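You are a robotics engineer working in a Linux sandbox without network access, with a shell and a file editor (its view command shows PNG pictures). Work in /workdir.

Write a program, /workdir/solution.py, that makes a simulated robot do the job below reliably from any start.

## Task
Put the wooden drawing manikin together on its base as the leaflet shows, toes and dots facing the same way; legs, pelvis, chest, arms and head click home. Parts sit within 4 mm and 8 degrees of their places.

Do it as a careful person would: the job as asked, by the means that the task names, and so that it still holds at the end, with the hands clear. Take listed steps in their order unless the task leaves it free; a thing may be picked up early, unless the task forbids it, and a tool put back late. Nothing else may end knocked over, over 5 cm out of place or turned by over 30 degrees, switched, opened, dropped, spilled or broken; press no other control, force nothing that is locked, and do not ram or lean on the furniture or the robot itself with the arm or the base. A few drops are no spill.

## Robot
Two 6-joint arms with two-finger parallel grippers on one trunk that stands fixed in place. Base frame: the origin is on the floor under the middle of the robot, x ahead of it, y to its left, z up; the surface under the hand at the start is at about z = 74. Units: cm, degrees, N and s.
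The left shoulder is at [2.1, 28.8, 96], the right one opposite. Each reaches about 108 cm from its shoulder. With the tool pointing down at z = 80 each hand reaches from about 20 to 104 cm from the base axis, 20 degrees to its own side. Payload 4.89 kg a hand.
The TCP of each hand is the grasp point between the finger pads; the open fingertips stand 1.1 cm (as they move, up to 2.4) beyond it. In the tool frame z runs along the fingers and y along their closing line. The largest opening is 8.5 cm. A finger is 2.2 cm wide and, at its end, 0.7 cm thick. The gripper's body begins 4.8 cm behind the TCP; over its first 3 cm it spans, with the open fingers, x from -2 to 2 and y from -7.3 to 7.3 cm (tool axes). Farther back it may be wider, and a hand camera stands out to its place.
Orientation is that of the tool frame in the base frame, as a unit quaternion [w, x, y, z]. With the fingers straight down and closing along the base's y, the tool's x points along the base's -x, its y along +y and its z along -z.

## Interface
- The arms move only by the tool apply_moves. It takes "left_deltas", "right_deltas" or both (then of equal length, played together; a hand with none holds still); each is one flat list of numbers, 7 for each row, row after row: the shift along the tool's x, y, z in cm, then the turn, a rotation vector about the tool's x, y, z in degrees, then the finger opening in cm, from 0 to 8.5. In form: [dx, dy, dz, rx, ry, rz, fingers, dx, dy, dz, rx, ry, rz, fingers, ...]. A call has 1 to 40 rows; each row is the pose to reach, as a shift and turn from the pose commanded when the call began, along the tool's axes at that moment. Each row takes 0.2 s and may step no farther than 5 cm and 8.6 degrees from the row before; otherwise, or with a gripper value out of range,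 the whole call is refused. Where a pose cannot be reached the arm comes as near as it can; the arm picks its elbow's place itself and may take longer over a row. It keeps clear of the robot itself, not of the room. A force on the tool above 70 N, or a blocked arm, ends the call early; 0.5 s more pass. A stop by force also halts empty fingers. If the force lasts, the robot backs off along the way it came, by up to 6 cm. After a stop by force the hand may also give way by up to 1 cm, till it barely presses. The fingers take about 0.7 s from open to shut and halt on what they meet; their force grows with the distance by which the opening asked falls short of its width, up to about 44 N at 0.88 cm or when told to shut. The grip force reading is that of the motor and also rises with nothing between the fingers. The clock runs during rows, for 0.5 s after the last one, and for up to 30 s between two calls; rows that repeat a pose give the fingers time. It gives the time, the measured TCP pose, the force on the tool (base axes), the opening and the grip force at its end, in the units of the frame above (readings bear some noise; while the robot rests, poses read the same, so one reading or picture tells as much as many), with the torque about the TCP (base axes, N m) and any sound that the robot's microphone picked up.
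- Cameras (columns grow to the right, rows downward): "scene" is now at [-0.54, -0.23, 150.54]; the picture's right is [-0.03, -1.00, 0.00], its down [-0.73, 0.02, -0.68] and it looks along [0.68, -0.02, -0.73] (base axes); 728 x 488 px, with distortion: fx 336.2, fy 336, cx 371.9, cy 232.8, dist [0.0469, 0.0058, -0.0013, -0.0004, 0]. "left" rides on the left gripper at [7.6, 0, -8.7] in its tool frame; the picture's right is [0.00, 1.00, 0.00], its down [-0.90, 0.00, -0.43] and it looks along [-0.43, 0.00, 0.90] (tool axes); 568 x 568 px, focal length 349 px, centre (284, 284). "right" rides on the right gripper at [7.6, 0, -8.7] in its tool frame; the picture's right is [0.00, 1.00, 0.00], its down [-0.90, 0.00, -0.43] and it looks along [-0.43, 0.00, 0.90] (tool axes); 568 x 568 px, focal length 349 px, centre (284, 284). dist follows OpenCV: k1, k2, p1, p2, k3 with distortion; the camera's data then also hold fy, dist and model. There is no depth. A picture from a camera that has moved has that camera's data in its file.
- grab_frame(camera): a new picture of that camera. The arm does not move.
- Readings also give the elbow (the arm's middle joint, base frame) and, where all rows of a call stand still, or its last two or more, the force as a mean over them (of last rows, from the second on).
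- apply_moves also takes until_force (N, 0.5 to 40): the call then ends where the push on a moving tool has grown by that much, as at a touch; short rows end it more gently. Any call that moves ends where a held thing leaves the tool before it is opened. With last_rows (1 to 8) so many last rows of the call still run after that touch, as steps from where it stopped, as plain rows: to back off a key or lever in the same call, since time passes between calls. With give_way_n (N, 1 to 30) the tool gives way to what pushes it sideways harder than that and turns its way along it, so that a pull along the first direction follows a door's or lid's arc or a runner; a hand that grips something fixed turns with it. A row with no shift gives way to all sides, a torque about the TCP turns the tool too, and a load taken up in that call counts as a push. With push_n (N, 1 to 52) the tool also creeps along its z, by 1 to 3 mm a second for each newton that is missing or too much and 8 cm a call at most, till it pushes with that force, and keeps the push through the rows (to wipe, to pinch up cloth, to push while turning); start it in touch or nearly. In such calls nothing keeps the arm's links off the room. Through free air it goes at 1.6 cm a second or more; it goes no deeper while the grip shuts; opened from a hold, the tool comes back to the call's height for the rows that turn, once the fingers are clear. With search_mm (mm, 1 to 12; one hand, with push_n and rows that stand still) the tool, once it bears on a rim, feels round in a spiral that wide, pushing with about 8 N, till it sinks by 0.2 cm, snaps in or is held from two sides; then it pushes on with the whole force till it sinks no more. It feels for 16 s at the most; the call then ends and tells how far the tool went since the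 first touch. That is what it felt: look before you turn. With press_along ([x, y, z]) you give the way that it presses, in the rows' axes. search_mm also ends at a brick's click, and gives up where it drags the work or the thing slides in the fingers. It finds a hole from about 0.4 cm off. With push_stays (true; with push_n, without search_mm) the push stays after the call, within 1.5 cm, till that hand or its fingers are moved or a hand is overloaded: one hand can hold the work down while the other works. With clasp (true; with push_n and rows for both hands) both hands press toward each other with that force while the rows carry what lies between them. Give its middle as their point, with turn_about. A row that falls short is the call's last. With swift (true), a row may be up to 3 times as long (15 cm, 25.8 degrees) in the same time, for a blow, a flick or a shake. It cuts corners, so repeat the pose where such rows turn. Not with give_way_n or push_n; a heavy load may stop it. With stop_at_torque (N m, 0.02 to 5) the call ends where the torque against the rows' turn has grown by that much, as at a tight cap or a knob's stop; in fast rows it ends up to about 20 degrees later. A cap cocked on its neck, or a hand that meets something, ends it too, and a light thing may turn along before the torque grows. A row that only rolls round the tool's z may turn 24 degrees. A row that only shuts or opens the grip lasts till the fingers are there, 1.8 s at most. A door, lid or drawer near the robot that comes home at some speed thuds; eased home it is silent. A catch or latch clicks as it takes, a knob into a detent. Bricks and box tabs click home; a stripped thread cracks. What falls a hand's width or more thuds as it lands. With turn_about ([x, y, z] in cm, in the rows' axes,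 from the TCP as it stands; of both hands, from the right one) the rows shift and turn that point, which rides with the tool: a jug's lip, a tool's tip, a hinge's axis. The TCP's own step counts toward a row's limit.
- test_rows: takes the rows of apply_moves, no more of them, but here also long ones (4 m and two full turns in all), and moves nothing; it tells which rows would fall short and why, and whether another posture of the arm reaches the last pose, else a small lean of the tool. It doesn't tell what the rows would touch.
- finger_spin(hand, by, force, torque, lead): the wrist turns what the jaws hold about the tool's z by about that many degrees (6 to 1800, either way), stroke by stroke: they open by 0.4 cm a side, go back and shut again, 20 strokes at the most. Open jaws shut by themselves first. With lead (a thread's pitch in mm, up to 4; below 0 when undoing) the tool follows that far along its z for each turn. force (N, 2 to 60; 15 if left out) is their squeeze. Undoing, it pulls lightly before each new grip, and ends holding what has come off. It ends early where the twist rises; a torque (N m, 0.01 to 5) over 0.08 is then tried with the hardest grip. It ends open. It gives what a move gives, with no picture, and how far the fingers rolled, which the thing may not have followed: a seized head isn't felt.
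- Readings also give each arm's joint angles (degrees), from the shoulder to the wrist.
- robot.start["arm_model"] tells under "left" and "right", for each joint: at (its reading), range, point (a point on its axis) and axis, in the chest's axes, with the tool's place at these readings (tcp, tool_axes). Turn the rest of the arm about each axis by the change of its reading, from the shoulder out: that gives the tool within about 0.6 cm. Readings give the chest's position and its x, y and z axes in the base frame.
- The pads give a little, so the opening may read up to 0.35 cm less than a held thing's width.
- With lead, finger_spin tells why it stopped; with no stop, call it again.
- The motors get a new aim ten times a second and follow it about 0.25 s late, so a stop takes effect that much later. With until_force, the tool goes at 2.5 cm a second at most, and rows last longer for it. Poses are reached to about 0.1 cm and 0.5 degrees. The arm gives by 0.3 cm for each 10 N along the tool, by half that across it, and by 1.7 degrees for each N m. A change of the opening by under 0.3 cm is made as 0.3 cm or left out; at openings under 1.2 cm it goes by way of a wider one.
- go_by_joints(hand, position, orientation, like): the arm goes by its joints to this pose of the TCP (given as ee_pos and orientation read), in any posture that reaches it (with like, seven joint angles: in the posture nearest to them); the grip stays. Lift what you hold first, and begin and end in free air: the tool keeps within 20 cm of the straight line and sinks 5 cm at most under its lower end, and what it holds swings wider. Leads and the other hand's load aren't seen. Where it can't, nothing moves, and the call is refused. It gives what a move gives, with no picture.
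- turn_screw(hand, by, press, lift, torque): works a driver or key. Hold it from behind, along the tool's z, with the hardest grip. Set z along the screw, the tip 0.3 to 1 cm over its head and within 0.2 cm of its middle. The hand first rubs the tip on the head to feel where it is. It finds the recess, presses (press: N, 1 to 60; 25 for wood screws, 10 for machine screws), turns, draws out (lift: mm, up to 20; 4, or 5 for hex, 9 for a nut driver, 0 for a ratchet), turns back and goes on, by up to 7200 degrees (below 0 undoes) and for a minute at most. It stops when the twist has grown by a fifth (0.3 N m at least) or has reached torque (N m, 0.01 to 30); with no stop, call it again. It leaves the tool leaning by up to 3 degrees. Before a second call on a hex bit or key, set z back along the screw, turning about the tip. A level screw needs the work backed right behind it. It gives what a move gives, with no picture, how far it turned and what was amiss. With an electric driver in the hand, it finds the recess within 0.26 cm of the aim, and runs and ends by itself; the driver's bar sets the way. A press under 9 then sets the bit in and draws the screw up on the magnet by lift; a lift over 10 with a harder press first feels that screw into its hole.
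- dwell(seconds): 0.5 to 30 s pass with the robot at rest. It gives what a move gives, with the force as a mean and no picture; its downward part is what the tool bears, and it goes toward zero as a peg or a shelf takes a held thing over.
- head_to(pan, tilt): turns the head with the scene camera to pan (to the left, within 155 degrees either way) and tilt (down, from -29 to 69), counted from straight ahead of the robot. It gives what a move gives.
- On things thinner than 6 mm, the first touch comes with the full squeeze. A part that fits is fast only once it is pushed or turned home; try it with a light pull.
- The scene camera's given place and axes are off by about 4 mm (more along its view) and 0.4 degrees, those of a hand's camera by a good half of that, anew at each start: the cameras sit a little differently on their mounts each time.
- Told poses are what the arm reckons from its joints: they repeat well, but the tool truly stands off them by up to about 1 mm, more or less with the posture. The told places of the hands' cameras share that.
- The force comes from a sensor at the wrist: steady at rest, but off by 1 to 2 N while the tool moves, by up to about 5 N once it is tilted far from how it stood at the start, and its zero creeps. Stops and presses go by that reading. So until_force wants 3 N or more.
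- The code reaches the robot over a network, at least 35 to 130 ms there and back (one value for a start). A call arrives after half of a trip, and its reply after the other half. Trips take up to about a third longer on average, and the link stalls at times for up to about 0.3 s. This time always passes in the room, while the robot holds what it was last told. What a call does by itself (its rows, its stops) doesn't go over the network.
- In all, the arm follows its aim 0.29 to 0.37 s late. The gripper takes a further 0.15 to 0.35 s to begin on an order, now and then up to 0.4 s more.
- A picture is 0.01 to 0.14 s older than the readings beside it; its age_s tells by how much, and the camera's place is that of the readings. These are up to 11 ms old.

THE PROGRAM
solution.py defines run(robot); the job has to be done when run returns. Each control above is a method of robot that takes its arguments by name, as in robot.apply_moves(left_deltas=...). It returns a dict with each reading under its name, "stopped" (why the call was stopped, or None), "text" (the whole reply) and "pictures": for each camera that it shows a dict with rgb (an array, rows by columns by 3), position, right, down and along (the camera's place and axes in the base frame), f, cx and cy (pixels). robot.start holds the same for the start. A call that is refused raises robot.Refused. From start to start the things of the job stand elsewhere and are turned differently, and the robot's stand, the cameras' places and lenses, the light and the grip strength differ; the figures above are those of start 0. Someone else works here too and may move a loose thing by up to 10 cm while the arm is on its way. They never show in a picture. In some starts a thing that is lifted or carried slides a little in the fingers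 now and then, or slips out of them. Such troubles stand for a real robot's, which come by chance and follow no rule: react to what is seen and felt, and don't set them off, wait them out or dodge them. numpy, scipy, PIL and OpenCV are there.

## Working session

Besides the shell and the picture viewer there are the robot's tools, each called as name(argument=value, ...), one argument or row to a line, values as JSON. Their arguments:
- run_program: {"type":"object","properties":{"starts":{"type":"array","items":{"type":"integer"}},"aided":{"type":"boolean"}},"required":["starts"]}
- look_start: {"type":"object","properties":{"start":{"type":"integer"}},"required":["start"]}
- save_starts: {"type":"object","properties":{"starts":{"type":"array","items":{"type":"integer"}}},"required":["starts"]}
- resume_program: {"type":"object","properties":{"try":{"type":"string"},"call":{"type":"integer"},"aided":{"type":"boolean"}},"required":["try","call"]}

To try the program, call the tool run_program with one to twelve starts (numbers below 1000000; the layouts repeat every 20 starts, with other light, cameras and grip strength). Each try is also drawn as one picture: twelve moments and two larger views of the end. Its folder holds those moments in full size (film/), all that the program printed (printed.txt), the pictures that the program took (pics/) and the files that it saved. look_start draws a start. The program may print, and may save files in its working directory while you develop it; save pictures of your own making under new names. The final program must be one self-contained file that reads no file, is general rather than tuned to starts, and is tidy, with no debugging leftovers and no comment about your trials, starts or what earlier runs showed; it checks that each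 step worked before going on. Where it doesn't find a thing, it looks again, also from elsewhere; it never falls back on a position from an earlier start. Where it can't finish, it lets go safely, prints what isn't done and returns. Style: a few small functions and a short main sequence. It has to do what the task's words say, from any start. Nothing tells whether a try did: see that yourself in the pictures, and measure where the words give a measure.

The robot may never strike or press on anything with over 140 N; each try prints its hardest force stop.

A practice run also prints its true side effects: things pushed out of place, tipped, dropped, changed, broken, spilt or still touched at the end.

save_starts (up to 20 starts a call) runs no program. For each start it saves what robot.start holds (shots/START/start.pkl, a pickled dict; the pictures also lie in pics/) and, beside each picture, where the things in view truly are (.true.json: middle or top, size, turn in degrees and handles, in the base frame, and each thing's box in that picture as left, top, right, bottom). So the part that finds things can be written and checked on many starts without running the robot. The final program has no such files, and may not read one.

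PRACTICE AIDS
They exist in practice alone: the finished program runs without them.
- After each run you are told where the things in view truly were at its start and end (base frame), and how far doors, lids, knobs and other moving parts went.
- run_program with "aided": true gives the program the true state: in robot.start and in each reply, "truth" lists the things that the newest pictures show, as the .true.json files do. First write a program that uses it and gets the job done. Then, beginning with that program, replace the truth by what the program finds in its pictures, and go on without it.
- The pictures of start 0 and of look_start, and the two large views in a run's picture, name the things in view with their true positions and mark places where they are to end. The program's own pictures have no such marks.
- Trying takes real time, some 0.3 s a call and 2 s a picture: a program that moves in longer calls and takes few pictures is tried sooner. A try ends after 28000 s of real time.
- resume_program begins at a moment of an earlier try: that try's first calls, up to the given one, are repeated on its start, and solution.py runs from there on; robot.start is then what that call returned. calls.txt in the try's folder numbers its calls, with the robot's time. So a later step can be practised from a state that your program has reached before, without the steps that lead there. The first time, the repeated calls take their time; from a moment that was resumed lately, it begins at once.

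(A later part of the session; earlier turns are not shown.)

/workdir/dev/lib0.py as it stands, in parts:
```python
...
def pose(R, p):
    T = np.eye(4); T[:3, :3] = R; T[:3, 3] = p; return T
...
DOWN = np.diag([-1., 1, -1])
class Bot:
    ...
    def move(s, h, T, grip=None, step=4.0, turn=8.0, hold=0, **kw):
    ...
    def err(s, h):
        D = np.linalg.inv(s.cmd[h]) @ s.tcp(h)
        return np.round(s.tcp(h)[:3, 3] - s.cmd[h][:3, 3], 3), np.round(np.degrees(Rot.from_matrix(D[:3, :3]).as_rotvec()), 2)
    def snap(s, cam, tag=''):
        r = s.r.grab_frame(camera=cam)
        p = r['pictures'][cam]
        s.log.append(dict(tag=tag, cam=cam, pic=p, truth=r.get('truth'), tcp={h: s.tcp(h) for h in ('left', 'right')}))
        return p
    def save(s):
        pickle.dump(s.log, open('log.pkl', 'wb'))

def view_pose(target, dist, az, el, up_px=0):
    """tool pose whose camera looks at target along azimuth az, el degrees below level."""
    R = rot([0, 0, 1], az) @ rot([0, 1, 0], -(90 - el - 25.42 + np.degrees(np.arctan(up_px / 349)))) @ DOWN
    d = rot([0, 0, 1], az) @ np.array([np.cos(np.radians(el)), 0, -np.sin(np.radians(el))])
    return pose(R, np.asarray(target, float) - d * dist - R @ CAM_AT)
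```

run_program(
  starts=[0],
  aided=true,
)

```text
start 0: the program ran to its end; ended at 14 s after 14 calls; force stops 0; side effects: none; picture: runs/003_start0/film.png
truly, at the start (base frame, cm): manikin base middle [63.1, -8.2, 74.9], turned -161.0 degrees; waist ball middle [90.1, 18.0, 74.9], turned -12.0 degrees; straight leg middle [59.8, -27.9, 75.1], turned -92.0 degrees; bent leg middle [63.8, 14.6, 75.1], turned -106.0 degrees; pelvis block middle [76.9, -19.1, 75.1], turned -11.0 degrees; chest block middle [85.5, 2.9, 75.7], turned -131.0 degrees; straight arm middle [78.1, 15.9, 74.7], turned -107.0 degrees; bent arm middle [69.8, -34.8, 74.6], turned -110.0 degrees; manikin head middle [84.0, -32.1, 75.4], turned -139.0 degrees
truly, at the end (base frame, cm): manikin base middle [63.1, -8.2, 74.9], turned -161.0 degrees; waist ball middle [90.1, 18.0, 74.9], turned -12.0 degrees; straight leg middle [59.8, -27.9, 75.1], turned -92.0 degrees; bent leg middle [63.8, 14.6, 75.1], turned -106.0 degrees; pelvis block middle [76.9, -19.1, 75.1], turned -11.0 degrees; chest block middle [85.5, 2.9, 75.7], turned -131.0 degrees; straight arm middle [78.1, 15.9, 74.7], turned -107.0 degrees; bent arm middle [69.8, -34.8, 74.6], turned -110.0 degrees; manikin head middle [84.0, -32.1, 75.4], turned -139.0 degrees; leaflet middle [106.9, 12.8, 87.3], turned -87.0 degrees
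'size': [5.6, 3.5, 7.3], 'yaw': -131.0, 'tilt': 85, 'foot_top_z': [73.6, 77.8]}, {'name': 'straight arm', 'centre': [78.1, 15.9, 74.7], 'size': [3.9, 1.7, 12.7], 'yaw': -107.0, 'tilt': 88, 'foot_top_z': [73.6, 75.7]}, {'name': 'bent arm', 'centre': [69.8, -34.8, 74.6], 'size': [9.1, 1.7, 7.7], 'yaw': -110.0, 'tilt': 94, 'foot_top_z': [73.4, 75.8]}, {'name': 'manikin head', 'centre': [84.0, -32.1, 75.4], 'size': [3.0, 3.0, 4.0], 'yaw': -139.0, 'tilt': 86, 'foot_top_z': [73.4, 77.3]}]
time_s: 2.3
left_ee_pos: [72.67, 10.07, 107.98]
left_orientation: [0.453, 0.0, 0.891, 0.001]
left_contact_force: [-1.5, -2.0, -0.8]
left_wrist_torque: [0.16, -0.25, 0.23]
left_gripper_width: 8.5
left_grasp_force: 0.1
left_joint angles: [20.6, 22.3, 0.0, 100.1, 174.4, 106.7, 12.4]
left_elbow: [20.79, 35.7, 135.3]
right_ee_pos: [55.8, -35.51, 105.92]
right_orientation: [0.0, 0.0, 1.0, 0.0]
right_contact_force: [0.1, -0.1, 0.5]
right_wrist_torque: [0.03, 0.02, 0.02]
right_gripper_width: 8.5
right_grasp_force: 0.0
right_joint angles: [-8.0, 0.2, 0.0, 102.2, 102.3, 90.0, -8.0]
right_elbow: [6.21, -41.3, 138.49]
left joints allow a turn about the tool's z of: [180.0, -160.0]
chest position: [0.01, 0.01, 95.99]
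chest axes: [[1.0, 0.0, 0.0], [0.0, 1.0, -0.0001], [0.0, 0.0001, 1.0]]
head pan, tilt: [-1.7, 46.9]
dict_keys(['stopped', 'text', 'time_s', 'left_ee_pos', 'left_orientation', 'left_contact_force', 'left_wrist_torque', 'left_gripper_width', 'left_grasp_force', 'left_joint angles', 'left_elbow', 'right_ee_pos', 'right_orientation', 'right_contact_force', 'right_wrist_torque', 'right_gripper_width', 'right_grasp_force', 'right_joint angles', 'right_elbow', "left joints allow a turn about the tool's z of", 'chest position', 'chest axes', 'head pan, tilt', 'truth', 'pictures']) dict_keys([])
(array([-0.051,  0.07 , -0.081]), array([-0.1 ,  0.14,  0.05]))
(array([-0.036, -0.01 , -0.054]), array([-0.1 ,  0.21,  0.05])) [5.2, 44.7, 0.0, 62.3, 154.2, 94.0, 3.5]
(array([-0.006,  0.03 , -0.014]), array([-0.26,  0.1 , -0.01])) [14.1, 51.0, 0.0, 50.7, 148.2, 100.6, 9.6]
(array([-0.016,  0.03 , -0.004]), array([-0.1 , -0.05,  0.05])) [22.2, 62.4, 0.0, 28.7, 136.3, 106.3, 15.4]
(array([-0.012,  0.07 ,  0.026]), array([-0.03,  0.04,  0.25])) [5.0, 48.7, 0.0, 67.1, 153.2, 93.1, 3.8]
(array([-0.032,  0.03 , -0.064]), array([-0.29,  0.04,  0.22])) [13.9, 54.3, 0.0, 56.2, 147.0, 98.6, 10.9]
(array([ 0.008,  0.02 , -0.034]), array([-0.14,  0.15,  0.29])) [21.9, 64.0, 0.0, 36.9, 136.2, 103.2, 17.4]
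```

```bash
cd /workdir && ls -R runs/003_start0 | head -50; head -c 600 runs/003_start0/printed.txt; cat runs/003_start0/calls.txt | cut -c1-200; cat > dev/mont.py <<'EOF'
import sys,pickle,numpy as np
from PIL import Image, ImageDraw
def mont(ims,cols,out,scale=1,labels=None):
    ims=[Image.fromarray(i) if isinstance(i,np.ndarray) else i for i in ims]
    ims=[i.resize((int(i.width*scale),int(i.height*scale)),Image.LANCZOS) for i in ims]
    w=max(i.width for i in ims);h=max(i.height for i in ims)
    W=Image.new('RGB',(w*cols,h*((len(ims)+cols-1)//cols)))
    for k,i in enumerate(ims):
        W.paste(i,(w*(k%cols),h*(k//cols)))
        if labels: ImageDraw.Draw(W).text((w*(k%cols)+3,h*(k//cols)+3),str(labels[k]),fill=(255,255,0))
    W.save(out)
EOF
cd dev; python3 -c "
from mont import *
L=pickle.load(open('../runs/003_start0/log.pkl','rb'))
mont([L[0]['pic']['rgb'][::-1,::-1][200:520,80:480]],1,'../pics/m.png',3)
mont([l['pic']['rgb'][::-1,::-1][130:] for l in L[1:]],3,'../pics/m2.png',1.1)
"
```

```text
runs/003_start0:
calls.txt
film
film.png
log.pkl
pics
printed.txt
solution.py

runs/003_start0/film:
00_0s.png
01_0s.png
02_6s.png
03_6s.png
04_6s.png
05_6s.png
06_12s.png
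07_12s.png
08_12s.png
09_12s.png
10_14s.png
11_14s.png

runs/003_start0/pics:
000_left.json
000_left.png
000_right.json
000_right.png
000_scene.json
000_scene.png
002_left.json
002_left.png
004_left.json
004_left.png
007_left.json
007_left.png
009_left.json
009_left.png
011_left.json
011_left.png
014_left.json
014_left.png
016_left.json
016_left.png
['Refused', 'start']
[{'name': 'manikin base', 'centre': [63.1, -8.2, 74.9], 'size': [12.8, 12.8, 1.8], 'yaw': -161.0, 'tilt': 0, 'foot_top_z': [74.0, 75.8]}, {'name': 'waist ball', 'centre': [90.1, 18.0, 74.9], 'size': [3.0, 3.0, 1.9], 'yaw': -12.0, 'tilt': 0, 'foot_top_z': [74.0, 75.9]}, {'name': 'straight leg', 'centre': [59.8, -27.9, 75.1], 'size': [2.2, 4.2, 15.7], 'yaw': -92.0, 'tilt': 89, 'foot_top_z': [73.8, 76.3]}, {'name': 'bent leg', 'centre': [63.8, 14.6, 75.1], 'size': [2.2, 6.6, 15.7], 'yaw': -106.0, 'tilt': 89, 'foot_top_z': [73.8, 76.3]}, {'name': 'pelvis block', 'centre': [76.1 2.3 s apply_moves
2 2.4 s grab_frame
3 4.5 s apply_moves
4 4.6 s grab_frame
5 6.2 s apply_moves
6 6.3 s grab_frame
7 8.1 s apply_moves
8 8.2 s grab_frame
9 10.3 s apply_moves
10 10.4 s grab_frame
11 12.0 s apply_moves
12 12.1 s grab_frame
13 13.8 s apply_moves
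14 13.9 s grab_frame
```

View /workdir/pics/m.png

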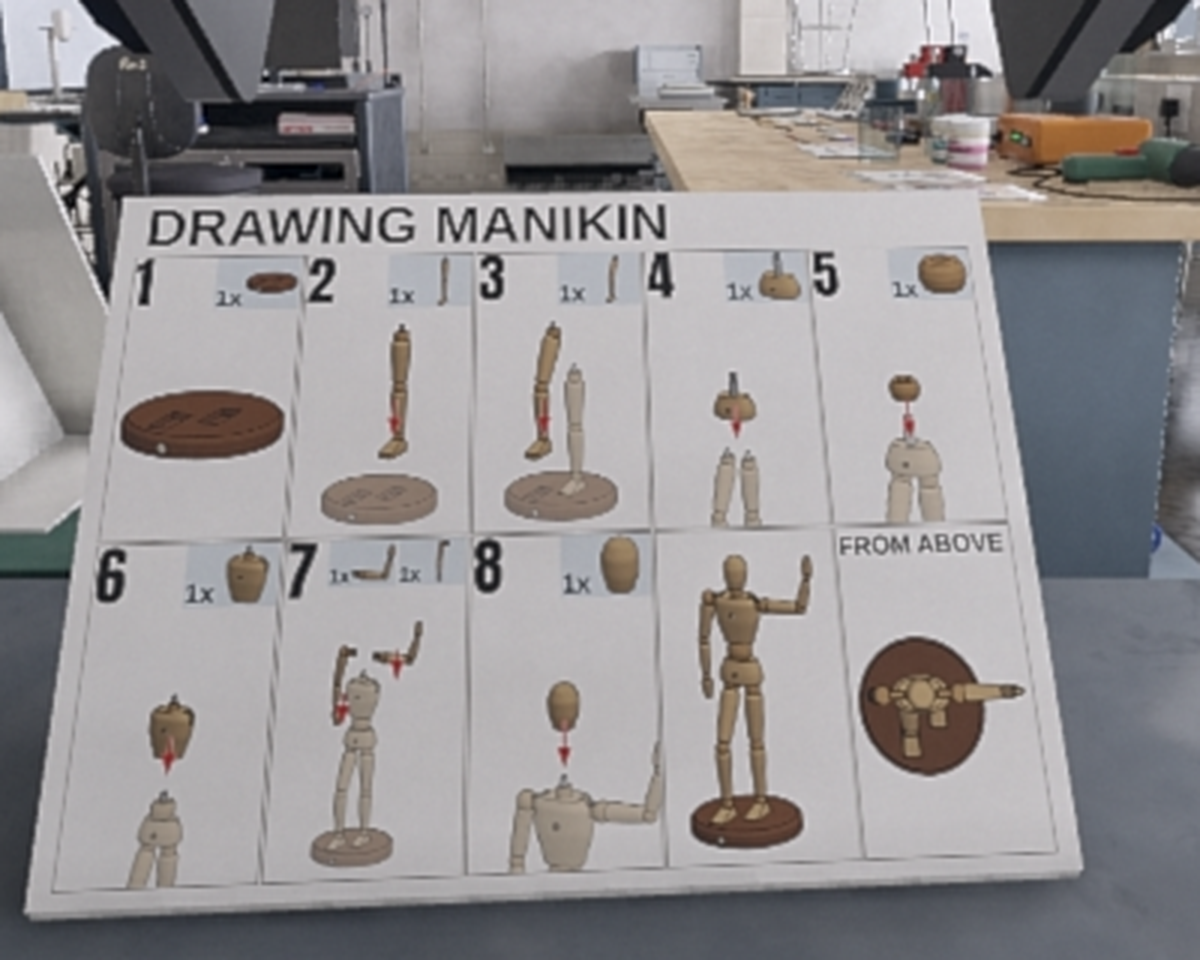

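View /workdir/pics/m2.png

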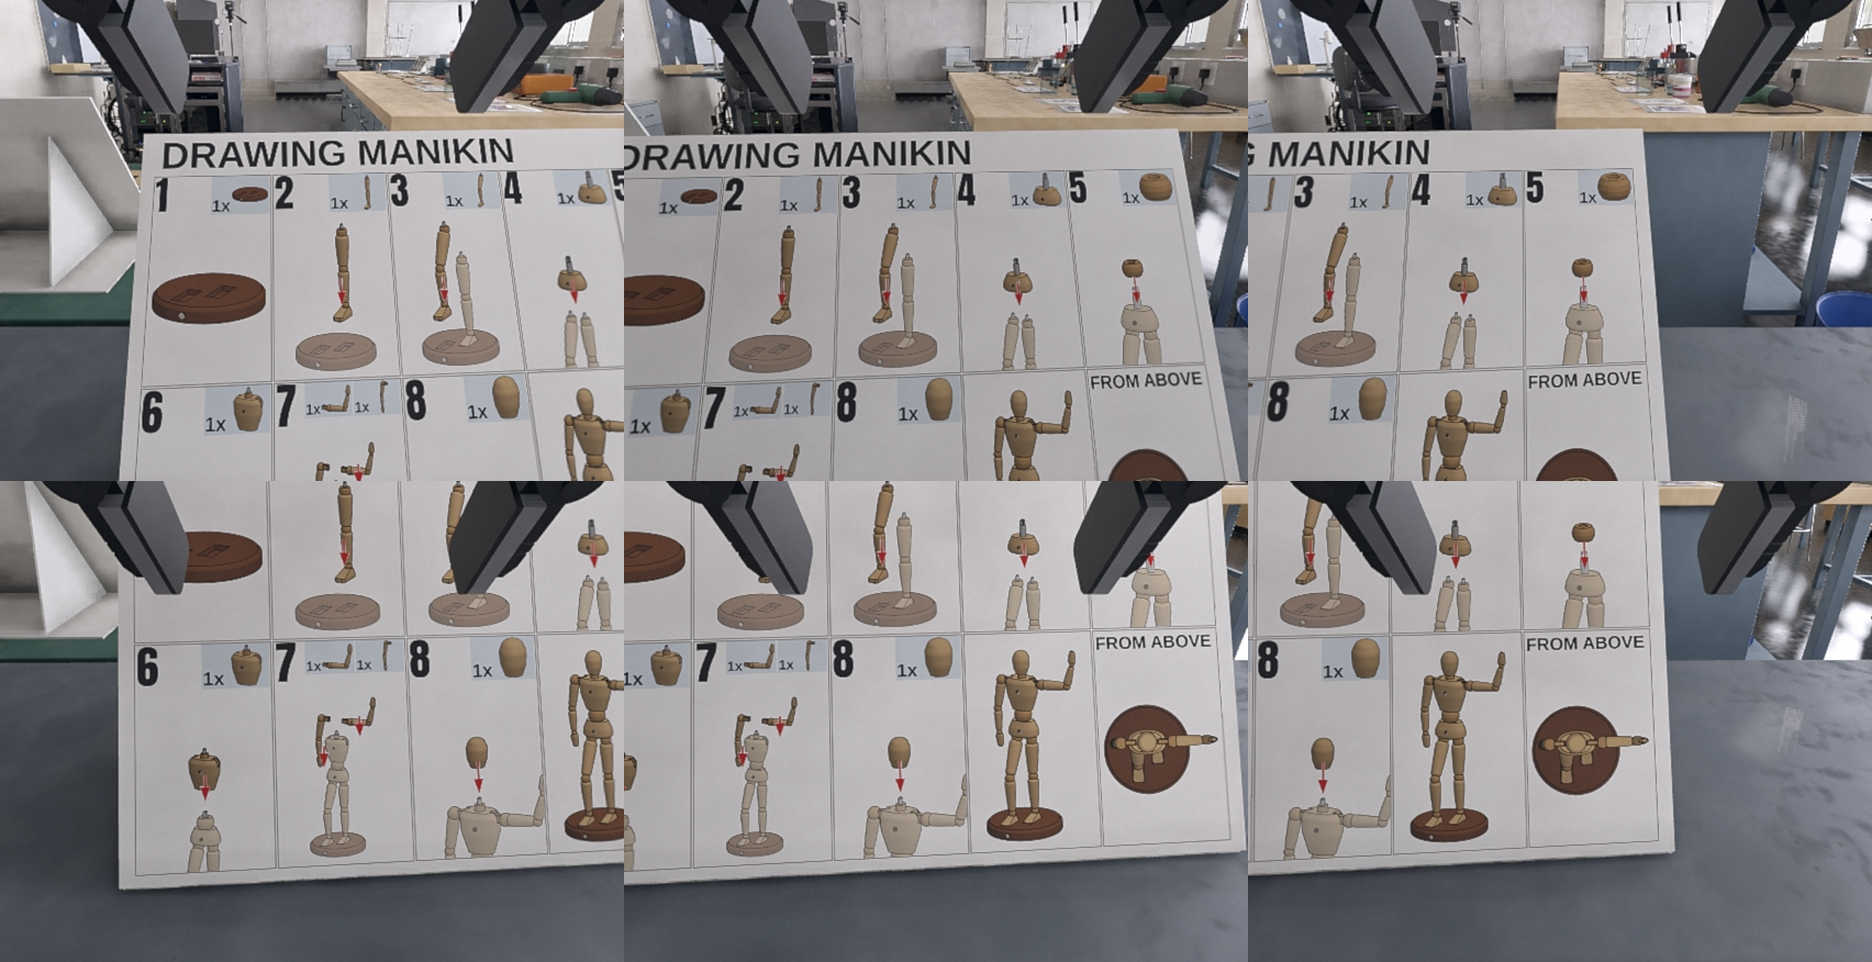

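```bash
cd /workdir && cat > dev/e2.py <<'EOF'
def run(robot):
    b = Bot(robot)
    T = {t['name']: t for t in robot.start['truth']}
    home = {'left': pose(DOWN, [50, 45, 105]), 'right': pose(DOWN, [50, -45, 105])}
    b.move('left', home['left']); b.move('right', home['right'])
    for h in ('left', 'right'):
        for n, t in T.items():
            if n == 'leaflet' or (t['centre'][1] > 0) != (h == 'left'): continue
            c = np.array(t['centre'])
            big = max(t['size']) > 10
            for az, el in ((0, 90), (0, 40), (70, 40), (140, 40), (140, 90), (0, 65), (-70, 40), (-140, 40), (-70, 70)):
                d = (17 if big else 15) if el > 60 else (16 if big else 11.5)
                P = view_pose(c, d, az, el, 50 if big or el > 60 else 110)
                b.move(h, P, hold=2)
                print(n, az, el, b.err(h), b.last[h + '_joint angles'], np.round(P[2, 3], 1))
                b.snap(h, n)
            b.move(h, pose(DOWN, [c[0] - 5, c[1], 90]))
        b.move(h, home[h])
    b.save()
EOF
cat dev/lib0.py dev/e2.py > solution.py; python3 -c "
exec(open('dev/lib0.py').read())
for el,d,u in ((90,15,50),(40,11.5,110),(40,16,50),(65,15,50)): print(view_pose([0,0,75],d,0,el,u)[:3,3])
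"
```

```text
[ 4.67512142  0.         79.43622985]
[ 2.66160178  0.         81.0269314 ]
[-1.15928355  0.         82.07569198]
[ 2.3622672   0.         80.99638135]
```

run_program(
  starts=[6],
  aided=true,
)

```text
start 6: the program ran to its end; ended at 282 s after 175 calls; force stops 0; side effects: none; picture: runs/004_start6/film.png
truly, at the start (base frame, cm): manikin base middle [77.1, 9.3, 74.9], turned 178.0 degrees; waist ball middle [75.6, 22.3, 74.9], turned -8.0 degrees; straight leg middle [61.9, -23.4, 75.1], turned -94.0 degrees; bent leg middle [64.8, 22.3, 75.1], turned -84.0 degrees; pelvis block middle [76.3, -6.6, 75.1], turned 82.0 degrees; chest block middle [63.6, 41.2, 75.7], turned 138.0 degrees; straight arm middle [77.8, 37.9, 74.7], turned -114.0 degrees; bent arm middle [83.7, -23.6, 74.6], turned -91.0 degrees; manikin head middle [64.0, 0.6, 75.4], turned -50.0 degrees
truly, at the end (base frame, cm): manikin base middle [77.1, 9.3, 74.9], turned 178.0 degrees; waist ball middle [75.6, 22.3, 74.9], turned -8.0 degrees; straight leg middle [64.3, -18.3, 75.1], turned -93.0 degrees; bent leg middle [64.8, 22.3, 75.1], turned -84.0 degrees; pelvis block middle [76.3, -6.6, 75.1], turned 82.0 degrees; chest block middle [63.6, 41.2, 75.7], turned 138.0 degrees; straight arm middle [77.8, 37.9, 74.7], turned -114.0 degrees; bent arm middle [83.7, -23.6, 74.6], turned -91.0 degrees; manikin head middle [64.0, 0.6, 75.4], turned -50.0 degrees; crayon box middle [68.0, 68.5, 74.8], turned 7.0 degrees; nib box middle [79.0, 68.0, 74.8], turned -100.0 degrees; red mailer right inner wall middle [68.7, 77.6, 74.1], turned to 0.0 degrees (shut 90.0, open 0.0); red mailer right wall top middle [68.7, 80.5, 74.1], turned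 to -0.0 degrees (shut 90.0, open 0.0)
truly, parts that move: red mailer right inner wall turns from 90 (shut) to 0 (open) degrees: 0 at the start, 0 to 0 on the way, 0 at the end; red mailer right wall top turns from 90 (shut) to 0 (open) degrees: -0 at the start, -0 to -0 on the way, -0 at the end; red mailer right outer wall turns from 90 (shut) to 0 (open) degrees: -0 at the start, -0 to -0 on the way, -0 at the end; red mailer right back ear turns from 90 (shut) to 0 (open) degrees: 0 at the start, 0 to 0 on the way, 0 at the end; red mailer right front ear turns from 90 (shut) to 0 (open) degrees: -0 at the start, -0 to -0 on the way, -0 at the end
1.0, 104.9, 155.9] 82.2
straight leg -70 70 (array([ 0.05 ,  0.07 , -0.017]), array([ 0.06,  0.03, -0.05])) [4.3, 26.9, 0.0, 106.9, 134.4, 92.6, 74.2] 82.7
pelvis block 0 90 (array([ 0.015,  0.07 , -0.006]), array([ 0.  , -0.02,  0.  ])) [14.8, 70.3, 0.0, 26.8, 80.4, 85.7, 14.1] 79.5
pelvis block 0 40 (array([0.018, 0.03 , 0.043]), array([-0.19,  0.24, -0.17])) [20.3, 50.7, 0.0, 89.6, 180.3, 103.2, 15.3] 81.1
pelvis block 70 40 (array([0.03 , 0.049, 0.023]), array([ 0.01, -0.57, -0.15])) [7.8, 49.3, 0.0, 87.8, 160.2, 53.2, -54.5] 81.1
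pelvis block 140 40 (array([ 0.029,  0.079, -0.007]), array([ 0.19, -0.07, -0.21])) [9.2, 62.6, 0.0, 44.3, 76.6, 59.3, -139.4] 81.1
pelvis block 140 90 (array([0.021, 0.055, 0.004]), array([-0.  , -0.12, -0.01])) [24.8, 48.6, 0.0, 76.9, 133.0, 105.5, -116.2] 79.5
pelvis block 0 65 (array([ 0.038,  0.06 , -0.006]), array([ 0.11, -0.06, -0.12])) [17.2, 50.5, 0.0, 69.0, 126.9, 92.3, 16.9] 81.1
pelvis block -70 40 (array([-0.   ,  0.101,  0.043]), array([ 0.1 , -0.09, -0.03])) [26.8, 57.7, 0.0, 60.6, 112.0, 131.8, 99.2] 81.1
pelvis block -140 40 (array([ 0.829, -0.209,  0.003]), array([-14.67,   0.33, -15.8 ])) [23.4, 81.4, 0.0, 4.9, 51.3, 114.6, 149.7] 81.1
pelvis block -70 70 (array([0.966, 0.972, 0.032]), array([ -1.25,  -0.16, -21.45])) [16.1, 51.4, 0.0, 65.5, 118.3, 92.5, 64.6] 80.9
bent arm 0 90 (array([-0.215,  8.36 ,  2.724]), array([  5.48,  -4.83, -20.74])) [9.8, 80.4, 0.0, 3.0, 71.3, 92.5, -11.5] 79.0
bent arm 0 40 (array([-0.192,  7.49 ,  2.613]), array([-15.  ,  -4.53, -15.24])) [5.4, 51.1, 0.0, 88.8, 185.5, 78.3, -11.1] 80.6
bent arm 70 40 (array([-0.98 ,  6.749,  2.413]), array([-11.32,  -2.57, -18.45])) [-1.9, 52.4, 0.0, 71.3, 125.0, 46.0, -94.3] 80.6
bent arm 140 40 (array([-0.341,  5.889,  2.203]), array([ -6.13,   2.86, -12.93])) [3.1, 80.7, 0.0, 2.9, 49.9, 69.5, -158.3] 80.6
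bent arm 140 90 (array([-0.479,  5.565,  2.074]), array([  8.04,   2.93, -11.77])) [13.5, 46.1, 0.0, 83.4, 147.9, 100.3, -141.3] 79.0
bent arm 0 65 (array([-0.062,  6.98 ,  2.554]), array([ -2.99,  -4.73, -13.5 ])) [7.9, 50.9, 0.0, 66.7, 130.1, 88.2, -5.7] 80.6
bent arm -70 40 (array([0.59 , 6.731, 2.433]), array([-12.8 ,  -0.32,  -6.84])) [17.3, 55.2, 0.0, 70.3, 144.6, 129.6, 68.7] 80.6
bent arm -140 40 (array([0.539, 5.951, 2.173]), array([-12.99,   4.69, -10.68])) [14.6, 81.6, 0.0, 1.8, 55.0, 116.2, 145.9] 80.6
bent arm -70 70 (array([0.676, 6.862, 2.412]), array([ -5.92,  -0.57, -16.3 ])) [6.8, 51.7, 0.0, 63.3, 121.4, 91.0, 60.2] 80.4
```

```bash
cd /workdir; cat runs/004_start6/printed.txt | sed 's/array//g' | cut -c1-150 | head -40
```

```text
manikin base 0 90 (([ 0.015,  0.   , -0.006]), ([-0.02, -0.02,  0.11])) [12.9, 68.6, 0.0, 27.4, 79.2, 86.2, 12.2] 81.3
manikin base 0 40 (([0.009, 0.07 , 0.024]), ([ 0.25, -0.15,  0.05])) [18.0, 44.2, 0.0, 94.3, 170.2, 99.4, 15.2] 82.0
manikin base 70 40 (([-0.004,  0.049,  0.014]), ([0.37, 0.06, 0.09])) [25.3, 54.3, 0.0, 62.8, 114.2, 122.6, 96.0] 82.0
manikin base 140 40 (([-0.388,  0.085,  0.014]), ([6.34, 0.45, 9.73])) [20.2, 81.6, 0.0, 1.1, 54.4, 106.3, 152.8] 82.0
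manikin base 140 90 (([ 0.471,  0.945, -0.056]), ([-3.38,  0.45, 11.21])) [8.5, 40.1, 0.0, 92.3, 145.6, 78.2, 138.3] 81.3
manikin base 0 65 (([-0.247, -0.07 ,  0.031]), ([ 1.81, -0.1 , 11.49])) [14.7, 47.1, 0.0, 72.9, 128.0, 90.2, 3.1] 82.7
manikin base -70 40 (([-0.034,  0.341, -0.016]), ([ 5.88, -0.23,  9.98])) [4.1, 44.7, 0.0, 85.6, 138.9, 58.1, -75.2] 82.0
manikin base -140 40 (([-0.098,  0.055, -0.006]), ([ 5.87,  0.2 , 10.33])) [8.2, 65.1, 0.0, 35.1, 73.4, 71.0, -148.4] 82.0
manikin base -70 70 (([-0.65 ,  0.1  ,  0.053]), ([ 0.5 , -0.37, 11.71])) [15.3, 49.0, 0.0, 67.2, 117.7, 87.2, -66.5] 82.5
waist ball 0 90 (([ 2.365, -0.66 , -0.036]), ([-3.35, -0.39, 11.33])) [5.7, 62.8, 0.0, 42.1, 88.1, 91.7, -5.8] 79.3
waist ball 0 40 (([ 2.388, -0.25 , -0.057]), ([ 8.02, -0.22,  8.72])) [3.1, 46.8, 0.0, 100.6, 189.4, 84.1, -6.4] 80.9
waist ball 70 40 (([ 2.93 ,  0.039, -0.027]), ([8.21, 0.23, 8.56])) [14.7, 49.9, 0.0, 83.8, 148.9, 129.5, 67.5] 80.9
waist ball 140 40 (([ 2.819,  0.629, -0.007]), ([8.09, 0.29, 8.55])) [11.6, 64.6, 0.0, 39.6, 70.1, 115.7, 148.0] 80.9
waist ball 140 90 (([ 3.191,  0.965, -0.056]), ([-3.6 ,  0.42, 10.92])) [-3.1, 39.5, 0.0, 96.6, 146.5, 75.6, 126.7] 79.3
waist ball 0 65 (([ 2.458, -0.22 , -0.056]), ([ 1.81, -0.45, 11.5 ])) [4.6, 45.5, 0.0, 79.4, 133.0, 88.8, -7.0] 80.9
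waist ball -70 40 (([ 1.94 ,  0.151, -0.027]), ([ 7.59, -0.45,  8.8 ])) [-6.2, 46.1, 0.0, 87.7, 136.1, 47.6, -87.0] 80.9
waist ball -140 40 (([2.159, 0.741, 0.003]), ([ 7.66, -0.09,  8.89])) [-0.4, 63.6, 0.0, 40.8, 65.9, 71.5, -158.7] 80.9
waist ball -70 70 (([1.936, 0.132, 0.032]), ([ 0.11, -0.52, 11.81])) [5.9, 46.2, 0.0, 75.8, 123.3, 87.0, -75.8] 80.7
bent leg 0 90 (([ 2.585,  1.52 , -0.066]), ([-3.48, -0.27, 11.43])) [4.8, 45.3, 0.0, 72.7, 101.1, 92.0, -6.9] 81.5
bent leg 0 40 (([ 2.789,  2.77 , -0.086]), ([ 6.58, -0.2 ,  9.79])) [0.9, 31.4, 0.0, 122.6, 186.6, 83.9, -9.0] 82.2
bent leg 70 40 (([ 2.446,  2.629, -0.096]), ([6.6 , 0.23, 9.7 ])) [15.8, 35.4, 0.0, 104.3, 150.0, 121.1, 71.3] 82.2
bent leg 140 40 (([ 2.492,  2.375, -0.096]), ([6.63, 0.2 , 9.69])) [11.8, 46.5, 0.0, 71.4, 92.1, 110.4, 145.0] 82.2
bent leg 140 90 (([ 3.401,  3.125, -0.116]), ([-3.23,  0.15, 11.08])) [-5.8, 26.9, 0.0, 115.6, 152.2, 75.6, 123.9] 81.5
bent leg 0 65 (([ 2.713,  2.16 , -0.039]), ([ 1.46, -0.45, 11.41])) [3.4, 31.3, 0.0, 102.0, 141.5, 89.0, -8.1] 82.9
bent leg -70 40 (([ 2.916,  2.511, -0.076]), ([ 6.17, -0.28, 10.06])) [-10.1, 31.6, 0.0, 107.6, 138.3, 57.0, -92.2] 82.2
bent leg -140 40 (([ 2.852,  2.305, -0.116]), ([5.91, 0.39, 9.83])) [-2.3, 45.2, 0.0, 73.1, 88.7, 76.2, -157.5] 82.2
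bent leg -70 70 (([ 2.28 ,  2.39 , -0.067]), ([ 0.12, -0.11, 11.72])) [4.4, 32.3, 0.0, 97.8, 131.3, 87.4, -77.3] 82.7
chest block 0 90 (([ 6.495,  1.4  , -0.136]), ([-3.31, -0.5 , 11.11])) [-9.6, 46.3, 0.0, 73.4, 104.0, 95.9, -20.4] 80.1
chest block 0 40 (([ 6.528,  1.79 , -0.107]), ([ 7.84, -0.48,  8.55])) [-20.1, 38.0, 0.0, 119.3, 195.3, 69.2, -24.4] 81.7
chest block 70 40 (([ 7.09 ,  2.079, -0.107]), ([ 8.13, -0.31,  8.56])) [-3.5, 40.1, 0.0, 109.3, 177.4, 123.2, 46.2] 81.7
chest block 140 40 (([ 6.959,  2.679, -0.157]), ([8.08, 0.32, 8.83])) [-3.4, 45.3, 0.0, 78.4, 96.8, 123.3, 132.9] 81.7
chest block 140 90 (([ 7.251,  3.015, -0.196]), ([-3.24,  0.14, 11.19])) [-24.2, 30.4, 0.0, 110.5, 145.4, 73.2, 104.8] 80.1
chest block 0 65 (([ 6.578,  1.87 , -0.156]), ([ 1.48, -0.34, 11.64])) [-13.8, 33.7, 0.0, 100.1, 141.1, 86.6, -25.4] 81.7
chest block -70 40 (([ 6.07 ,  2.221, -0.147]), ([ 7.59, -0.52,  8.53])) [-25.7, 36.8, 0.0, 98.8, 120.5, 49.8, -112.8] 81.7
chest block -140 40 (([ 6.349,  2.801, -0.127]), ([7.5 , 0.2 , 9.11])) [-16.1, 49.9, 0.0, 66.1, 74.9, 81.6, -171.3] 81.7
chest block -70 70 (([ 6.046,  2.192, -0.098]), ([ 0.09, -0.36, 11.88])) [-12.0, 33.5, 0.0, 98.0, 131.8, 86.8, -93.9] 81.5
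straight arm 0 90 (([ 5.525, -1.45 , -0.056]), ([-3.43, -0.39, 11.09])) [-4.2, 68.7, 0.0, 27.8, 80.1, 94.5, -15.1] 81.1
straight arm 0 40 (([ 5.669, -0.27 , -0.096]), ([ 6.44, -0.56,  9.71])) [-10.7, 42.6, 0.0, 98.6, 172.4, 77.9, -18.8] 81.8
straight arm 70 40 (([ 5.416, -0.381, -0.046]), ([ 6.65, -0.46,  9.71])) [2.7, 47.6, 0.0, 83.5, 149.0, 118.4, 56.5] 81.8
straight arm 140 40 (([ 5.442, -0.645,  0.014]), ([6.55, 0.37, 9.67])) [1.6, 65.8, 0.0, 35.2, 79.0, 114.5, 134.8] 81.8
```

```bash
cd /workdir/dev; grep -n "straight leg\|head" ../runs/004_start6/printed.txt | sed 's/array//g' | cut -c1-150; python3 -c "
from mont import *
L=pickle.load(open('../runs/004_start6/log.pkl','rb'))
import collections
G=collections.defaultdict(list)
for l in L: G[l['tag']].append(l)
for n,g in G.items():
    mont([l['pic']['rgb'][20:400,84:484] if n in('manikin base','straight leg','bent leg','straight arm') else l['pic']['rgb'][0:400,0:568] for l in g],3,'../pics/c_%s.png'%n.replace(' ','_'),1.4 if n in('manikin base','straight leg','bent leg','straight arm') else 1.1)
for i,l in enumerate(L):
    for t in l['truth']:
        if t['name']=='straight leg': print(i,l['tag'],t['centre'],t['yaw'])
"
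```

```text
46:manikin head 0 90 (([-1.735,  2.15 , -0.036]), ([-3.31, -0.27, 11.11])) [21.1, 51.0, 0.0, 64.6, 98.8, 87.1, 9.1] 79.8
47:manikin head 0 40 (([-1.682,  2.53 , -0.027]), ([ 7.99, -0.37,  8.62])) [25.7, 42.3, 0.0, 110.3, 194.1, 99.3, 10.4] 81.4
48:manikin head 70 40 (([-1.17 ,  2.859, -0.087]), ([ 8.26, -0.06,  8.58])) [34.4, 44.6, 0.0, 88.1, 130.8, 132.2, 93.5] 81.4
49:manikin head 140 40 (([-1.251,  3.439, -0.057]), ([7.87, 0.49, 8.48])) [27.6, 56.5, 0.0, 54.0, 71.4, 105.8, 161.8] 81.4
50:manikin head 140 90 (([-0.979,  3.775, -0.056]), ([-3.49,  0.38, 10.93])) [16.9, 32.0, 0.0, 112.1, 158.7, 80.1, 146.7] 79.8
51:manikin head 0 65 (([-1.662,  2.62 , -0.036]), ([ 1.71, -0.34, 11.74])) [23.0, 38.0, 0.0, 92.6, 138.6, 91.4, 11.0] 81.4
52:manikin head -70 40 (([-2.12 ,  2.961, -0.037]), ([ 7.62, -0.48,  8.87])) [11.6, 39.4, 0.0, 107.0, 164.0, 50.7, -63.9] 81.4
53:manikin head -140 40 (([-1.981,  3.551, -0.027]), ([7.62, 0.3 , 8.83])) [14.8, 48.1, 0.0, 71.8, 86.9, 62.8, -145.2] 81.4
54:manikin head -70 70 (([-2.164,  2.952, -0.008]), ([-0.05, -0.55, 11.89])) [24.0, 39.1, 0.0, 88.8, 130.1, 87.6, -57.8] 81.2
55:straight leg 0 90 (([-0.035,  0.07 , -0.026]), ([ 0.21, -0.13,  0.15])) [4.5, 38.8, 0.0, 84.6, 106.3, 88.9, 4.4] 81.5
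56:straight leg 0 40 (([-0.041,  0.08 ,  0.004]), ([-0.22,  0.1 ,  0.06])) [7.0, 28.3, 0.0, 129.1, 189.9, 93.7, 6.0] 82.2
57:straight leg 70 40 (([-0.004,  0.069,  0.044]), ([ 0.23, -0.18,  0.07])) [-9.3, 25.6, 0.0, 121.8, 154.3, 57.7, -77.2] 82.2
58:straight leg 140 40 (([0.072, 0.045, 0.014]), ([ 0.02, -0.17,  0.  ])) [-3.4, 36.9, 0.0, 88.7, 98.2, 71.1, -148.1] 82.2
59:straight leg 140 90 (([-0.009,  0.065,  0.034]), ([0.2 , 0.15, 0.13])) [14.9, 25.9, 0.0, 117.3, 153.5, 104.0, -126.4] 81.5
60:straight leg 0 65 (([-0.007,  0.05 ,  0.001]), ([0.  , 0.05, 0.  ])) [5.4, 26.4, 0.0, 110.3, 144.3, 90.7, 5.4] 82.9
61:straight leg -70 40 (([0.026, 0.061, 0.024]), ([-0.14, -0.07,  0.01])) [19.3, 32.5, 0.0, 106.2, 139.4, 122.8, 89.1] 82.2
62:straight leg -140 40 (([0.052, 0.035, 0.044]), ([-0.22,  0.04, -0.01])) [12.0, 42.4, 0.0, 78.1, 91.0, 104.9, 155.9] 82.2
63:straight leg -70 70 (([ 0.05 ,  0.07 , -0.017]), ([ 0.06,  0.03, -0.05])) [4.3, 26.9, 0.0, 106.9, 134.4, 92.6, 74.2] 82.7
0 manikin base [61.9, -23.4, 75.1] -94.0
1 manikin base [61.9, -23.4, 75.1] -94.0
2 manikin base [61.9, -23.4, 75.1] -94.0
3 manikin base [61.9, -23.4, 75.1] -94.0
4 manikin base [61.9, -23.4, 75.1] -94.0
5 manikin base [61.9, -23.4, 75.1] -94.0
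6 manikin base [61.9, -23.4, 75.1] -94.0
7 manikin base [61.9, -23.4, 75.1] -94.0
8 manikin base [61.9, -23.4, 75.1] -94.0
9 waist ball [61.9, -23.4, 75.1] -94.0
10 waist ball [61.9, -23.4, 75.1] -94.0
11 waist ball [61.9, -23.4, 75.1] -94.0
12 waist ball [61.9, -23.4, 75.1] -94.0
13 waist ball [61.9, -23.4, 75.1] -94.0
14 waist ball [61.9, -23.4, 75.1] -94.0
15 waist ball [61.9, -23.4, 75.1] -94.0
16 waist ball [61.9, -23.4, 75.1] -94.0
17 waist ball [61.9, -23.4, 75.1] -94.0
18 bent leg [61.9, -23.4, 75.1] -94.0
19 bent leg [61.9, -23.4, 75.1] -94.0
20 bent leg [61.9, -23.4, 75.1] -94.0
21 bent leg [61.9, -23.4, 75.1] -94.0
22 bent leg [61.9, -23.4, 75.1] -94.0
23 bent leg [61.9, -23.4, 75.1] -94.0
24 bent leg [61.9, -23.4, 75.1] -94.0
25 bent leg [61.9, -23.4, 75.1] -94.0
26 bent leg [61.9, -23.4, 75.1] -94.0
27 chest block [61.9, -23.4, 75.1] -94.0
28 chest block [61.9, -23.4, 75.1] -94.0
29 chest block [61.9, -23.4, 75.1] -94.0
30 chest block [61.9, -23.4, 75.1] -94.0
31 chest block [61.9, -23.4, 75.1] -94.0
32 chest block [61.9, -23.4, 75.1] -94.0
33 chest block [61.9, -23.4, 75.1] -94.0
34 chest block [61.9, -23.4, 75.1] -94.0
35 chest block [61.9, -23.4, 75.1] -94.0
36 straight arm [61.9, -23.4, 75.1] -94.0
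37 straight arm [61.9, -23.4, 75.1] -94.0
38 straight arm [61.9, -23.4, 75.1] -94.0
39 straight arm [61.9, -23.4, 75.1] -94.0
40 straight arm [61.9, -23.4, 75.1] -94.0
41 straight arm [61.9, -23.4, 75.1] -94.0
42 straight arm [61.9, -23.4, 75.1] -94.0
43 straight arm [61.9, -23.4, 75.1] -94.0
44 straight arm [61.9, -23.4, 75.1] -94.0
45 manikin head [61.9, -23.4, 75.1] -94.0
46 manikin head [61.9, -23.4, 75.1] -94.0
47 manikin head [61.9, -23.4, 75.1] -94.0
48 manikin head [61.9, -23.4, 75.1] -94.0
49 manikin head [61.9, -23.4, 75.1] -94.0
50 manikin head [61.9, -23.4, 75.1] -94.0
51 manikin head [61.9, -23.4, 75.1] -94.0
52 manikin head [61.9, -23.4, 75.1] -94.0
53 manikin head [61.9, -23.4, 75.1] -94.0
54 straight leg [64.3, -18.3, 75.1] -93.0
55 straight leg [64.3, -18.3, 75.1] -93.0
56 straight leg [64.3, -18.3, 75.1] -93.0
57 straight leg [64.3, -18.3, 75.1] -93.0
58 straight leg [64.3, -18.3, 75.1] -93.0
59 straight leg [64.3, -18.3, 75.1] -93.0
60 straight leg [64.3, -18.3, 75.1] -93.0
61 straight leg [64.3, -18.3, 75.1] -93.0
62 straight leg [64.3, -18.3, 75.1] -93.0
63 pelvis block [64.3, -18.3, 75.1] -93.0
64 pelvis block [64.3, -18.3, 75.1] -93.0
65 pelvis block [64.3, -18.3, 75.1] -93.0
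66 pelvis block [64.3, -18.3, 75.1] -93.0
67 pelvis block [64.3, -18.3, 75.1] -93.0
68 pelvis block [64.3, -18.3, 75.1] -93.0
69 pelvis block [64.3, -18.3, 75.1] -93.0
70 pelvis block [64.3, -18.3, 75.1] -93.0
71 pelvis block [64.3, -18.3, 75.1] -93.0
72 bent arm [64.3, -18.3, 75.1] -93.0
73 bent arm [64.3, -18.3, 75.1] -93.0
74 bent arm [64.3, -18.3, 75.1] -93.0
75 bent arm [64.3, -18.3, 75.1] -93.0
76 bent arm [64.3, -18.3, 75.1] -93.0
77 bent arm [64.3, -18.3, 75.1] -93.0
78 bent arm [64.3, -18.3, 75.1] -93.0
79 bent arm [64.3, -18.3, 75.1] -93.0
80 bent arm [64.3, -18.3, 75.1] -93.0
```

View /workdir/pics/c_manikin_base.png

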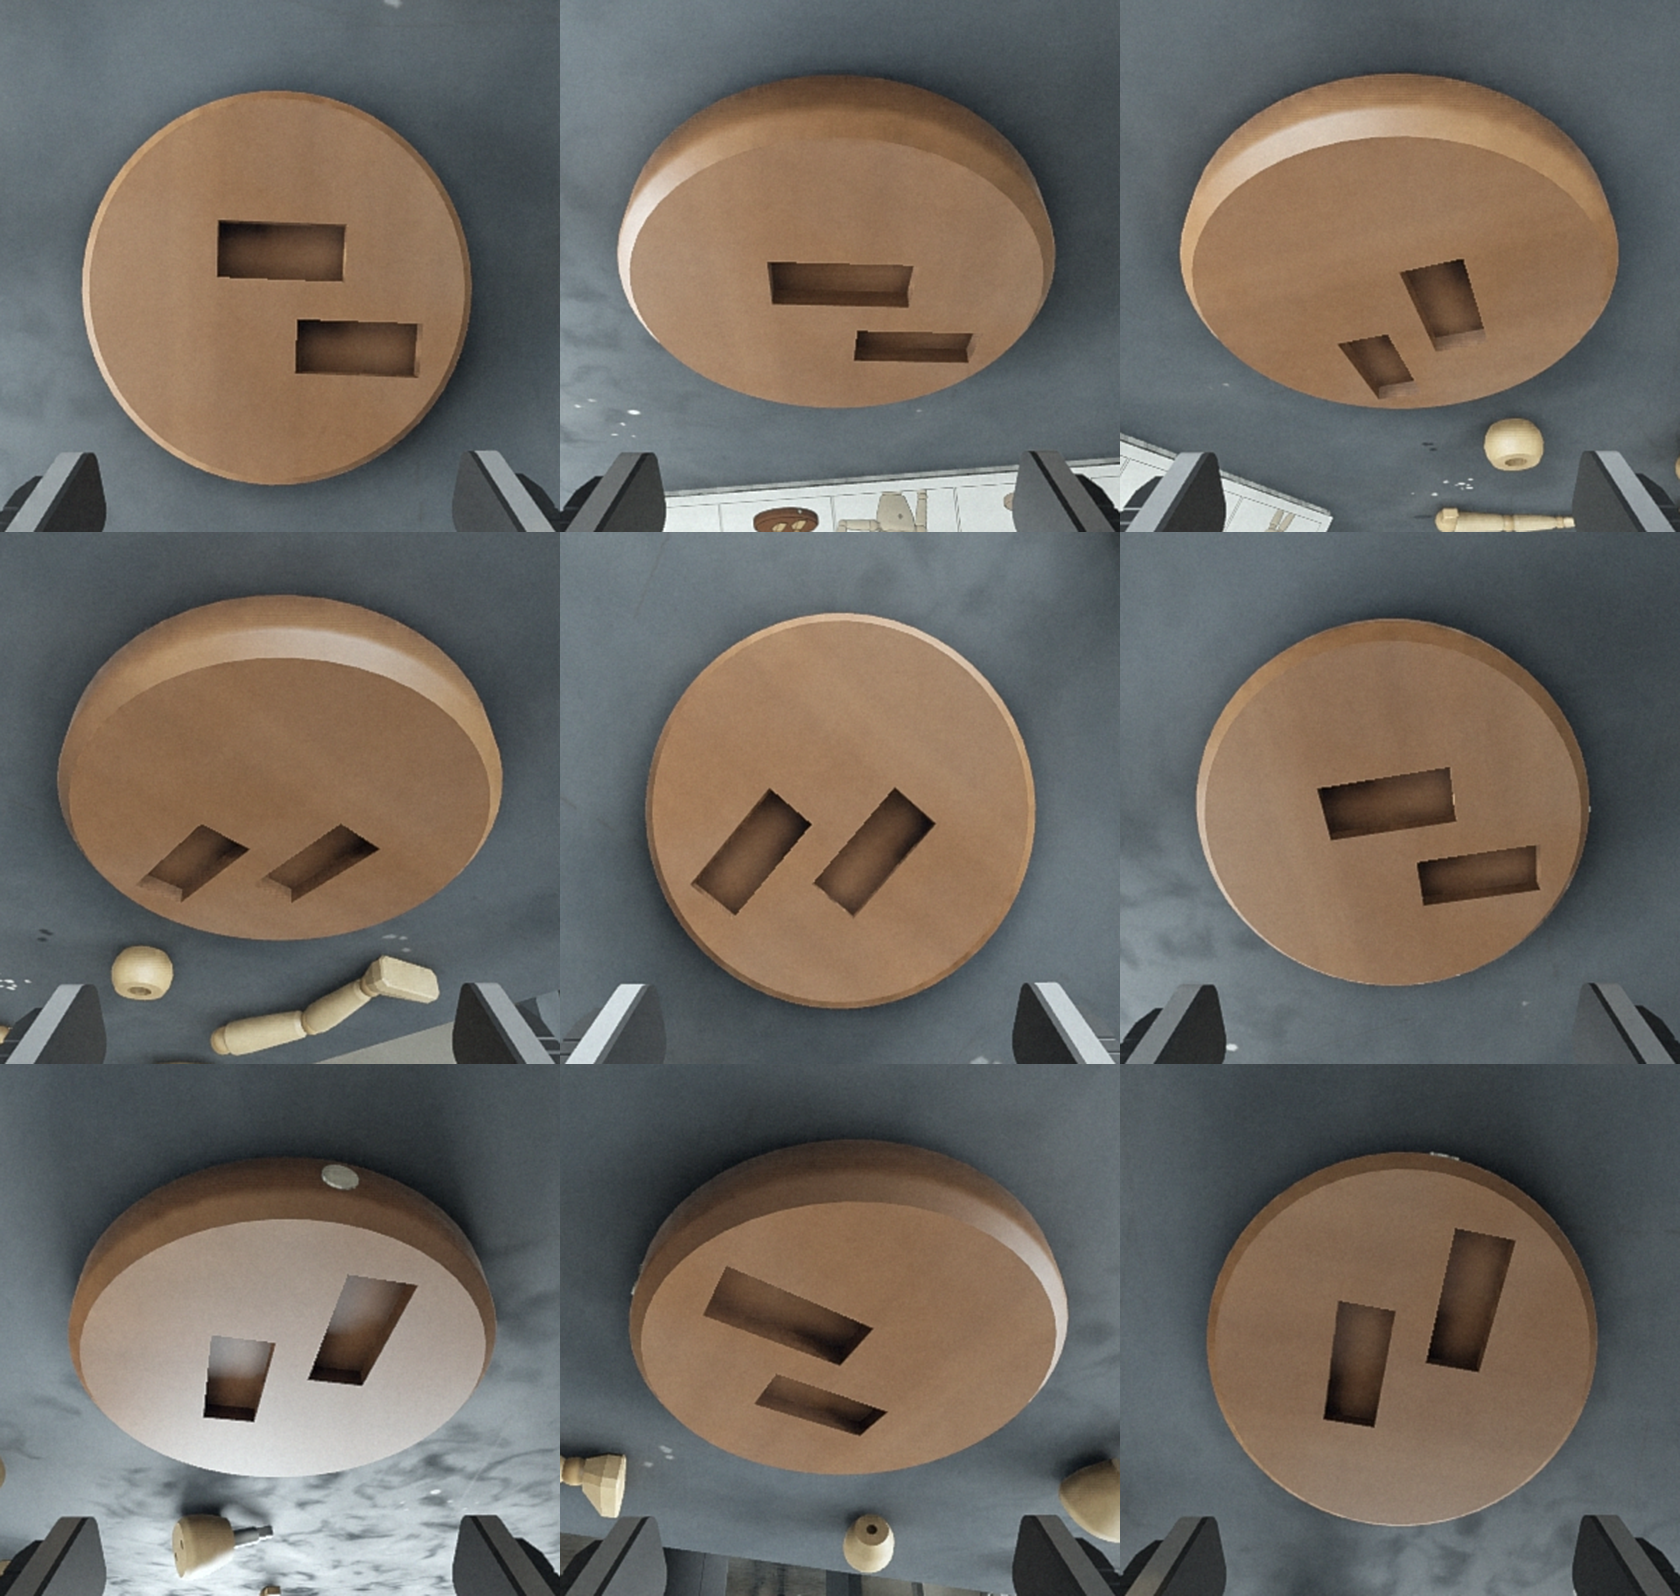

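```bash
cd /workdir/dev; cat >> mont.py <<'EOF'
def proj(p,X):
    d=np.asarray(X,float)-p['position']
    z=d@p['along']
    return np.stack([p['cx']+p['f']*(d@p['right'])/z,p['cy']+p['f']*(d@p['down'])/z],-1),z
def crop(p,X,r,size=520,img=None):
    (u,v),z=proj(p,X); h=r*p['f']/z
    im=Image.fromarray(p['rgb'] if img is None else img).transform((size,size),Image.EXTENT,(u-h,v-h,u+h,v+h),Image.BICUBIC)
    return im
EOF
python3 -c "
from mont import *
L=pickle.load(open('../runs/004_start6/log.pkl','rb'))
import collections
G=collections.defaultdict(list)
for l in L: G[l['tag']].append(l)
for n,g in G.items():
    t=[t for t in g[1]['truth'] if t['name']==n][0]
    mont([crop(l['pic'],t['centre'],max(t['size'])*0.62+0.3,480).rotate(180) for l in g],3,'../pics/c_%s.png'%n.replace(' ','_'))
"
```

```text
(no output)
```

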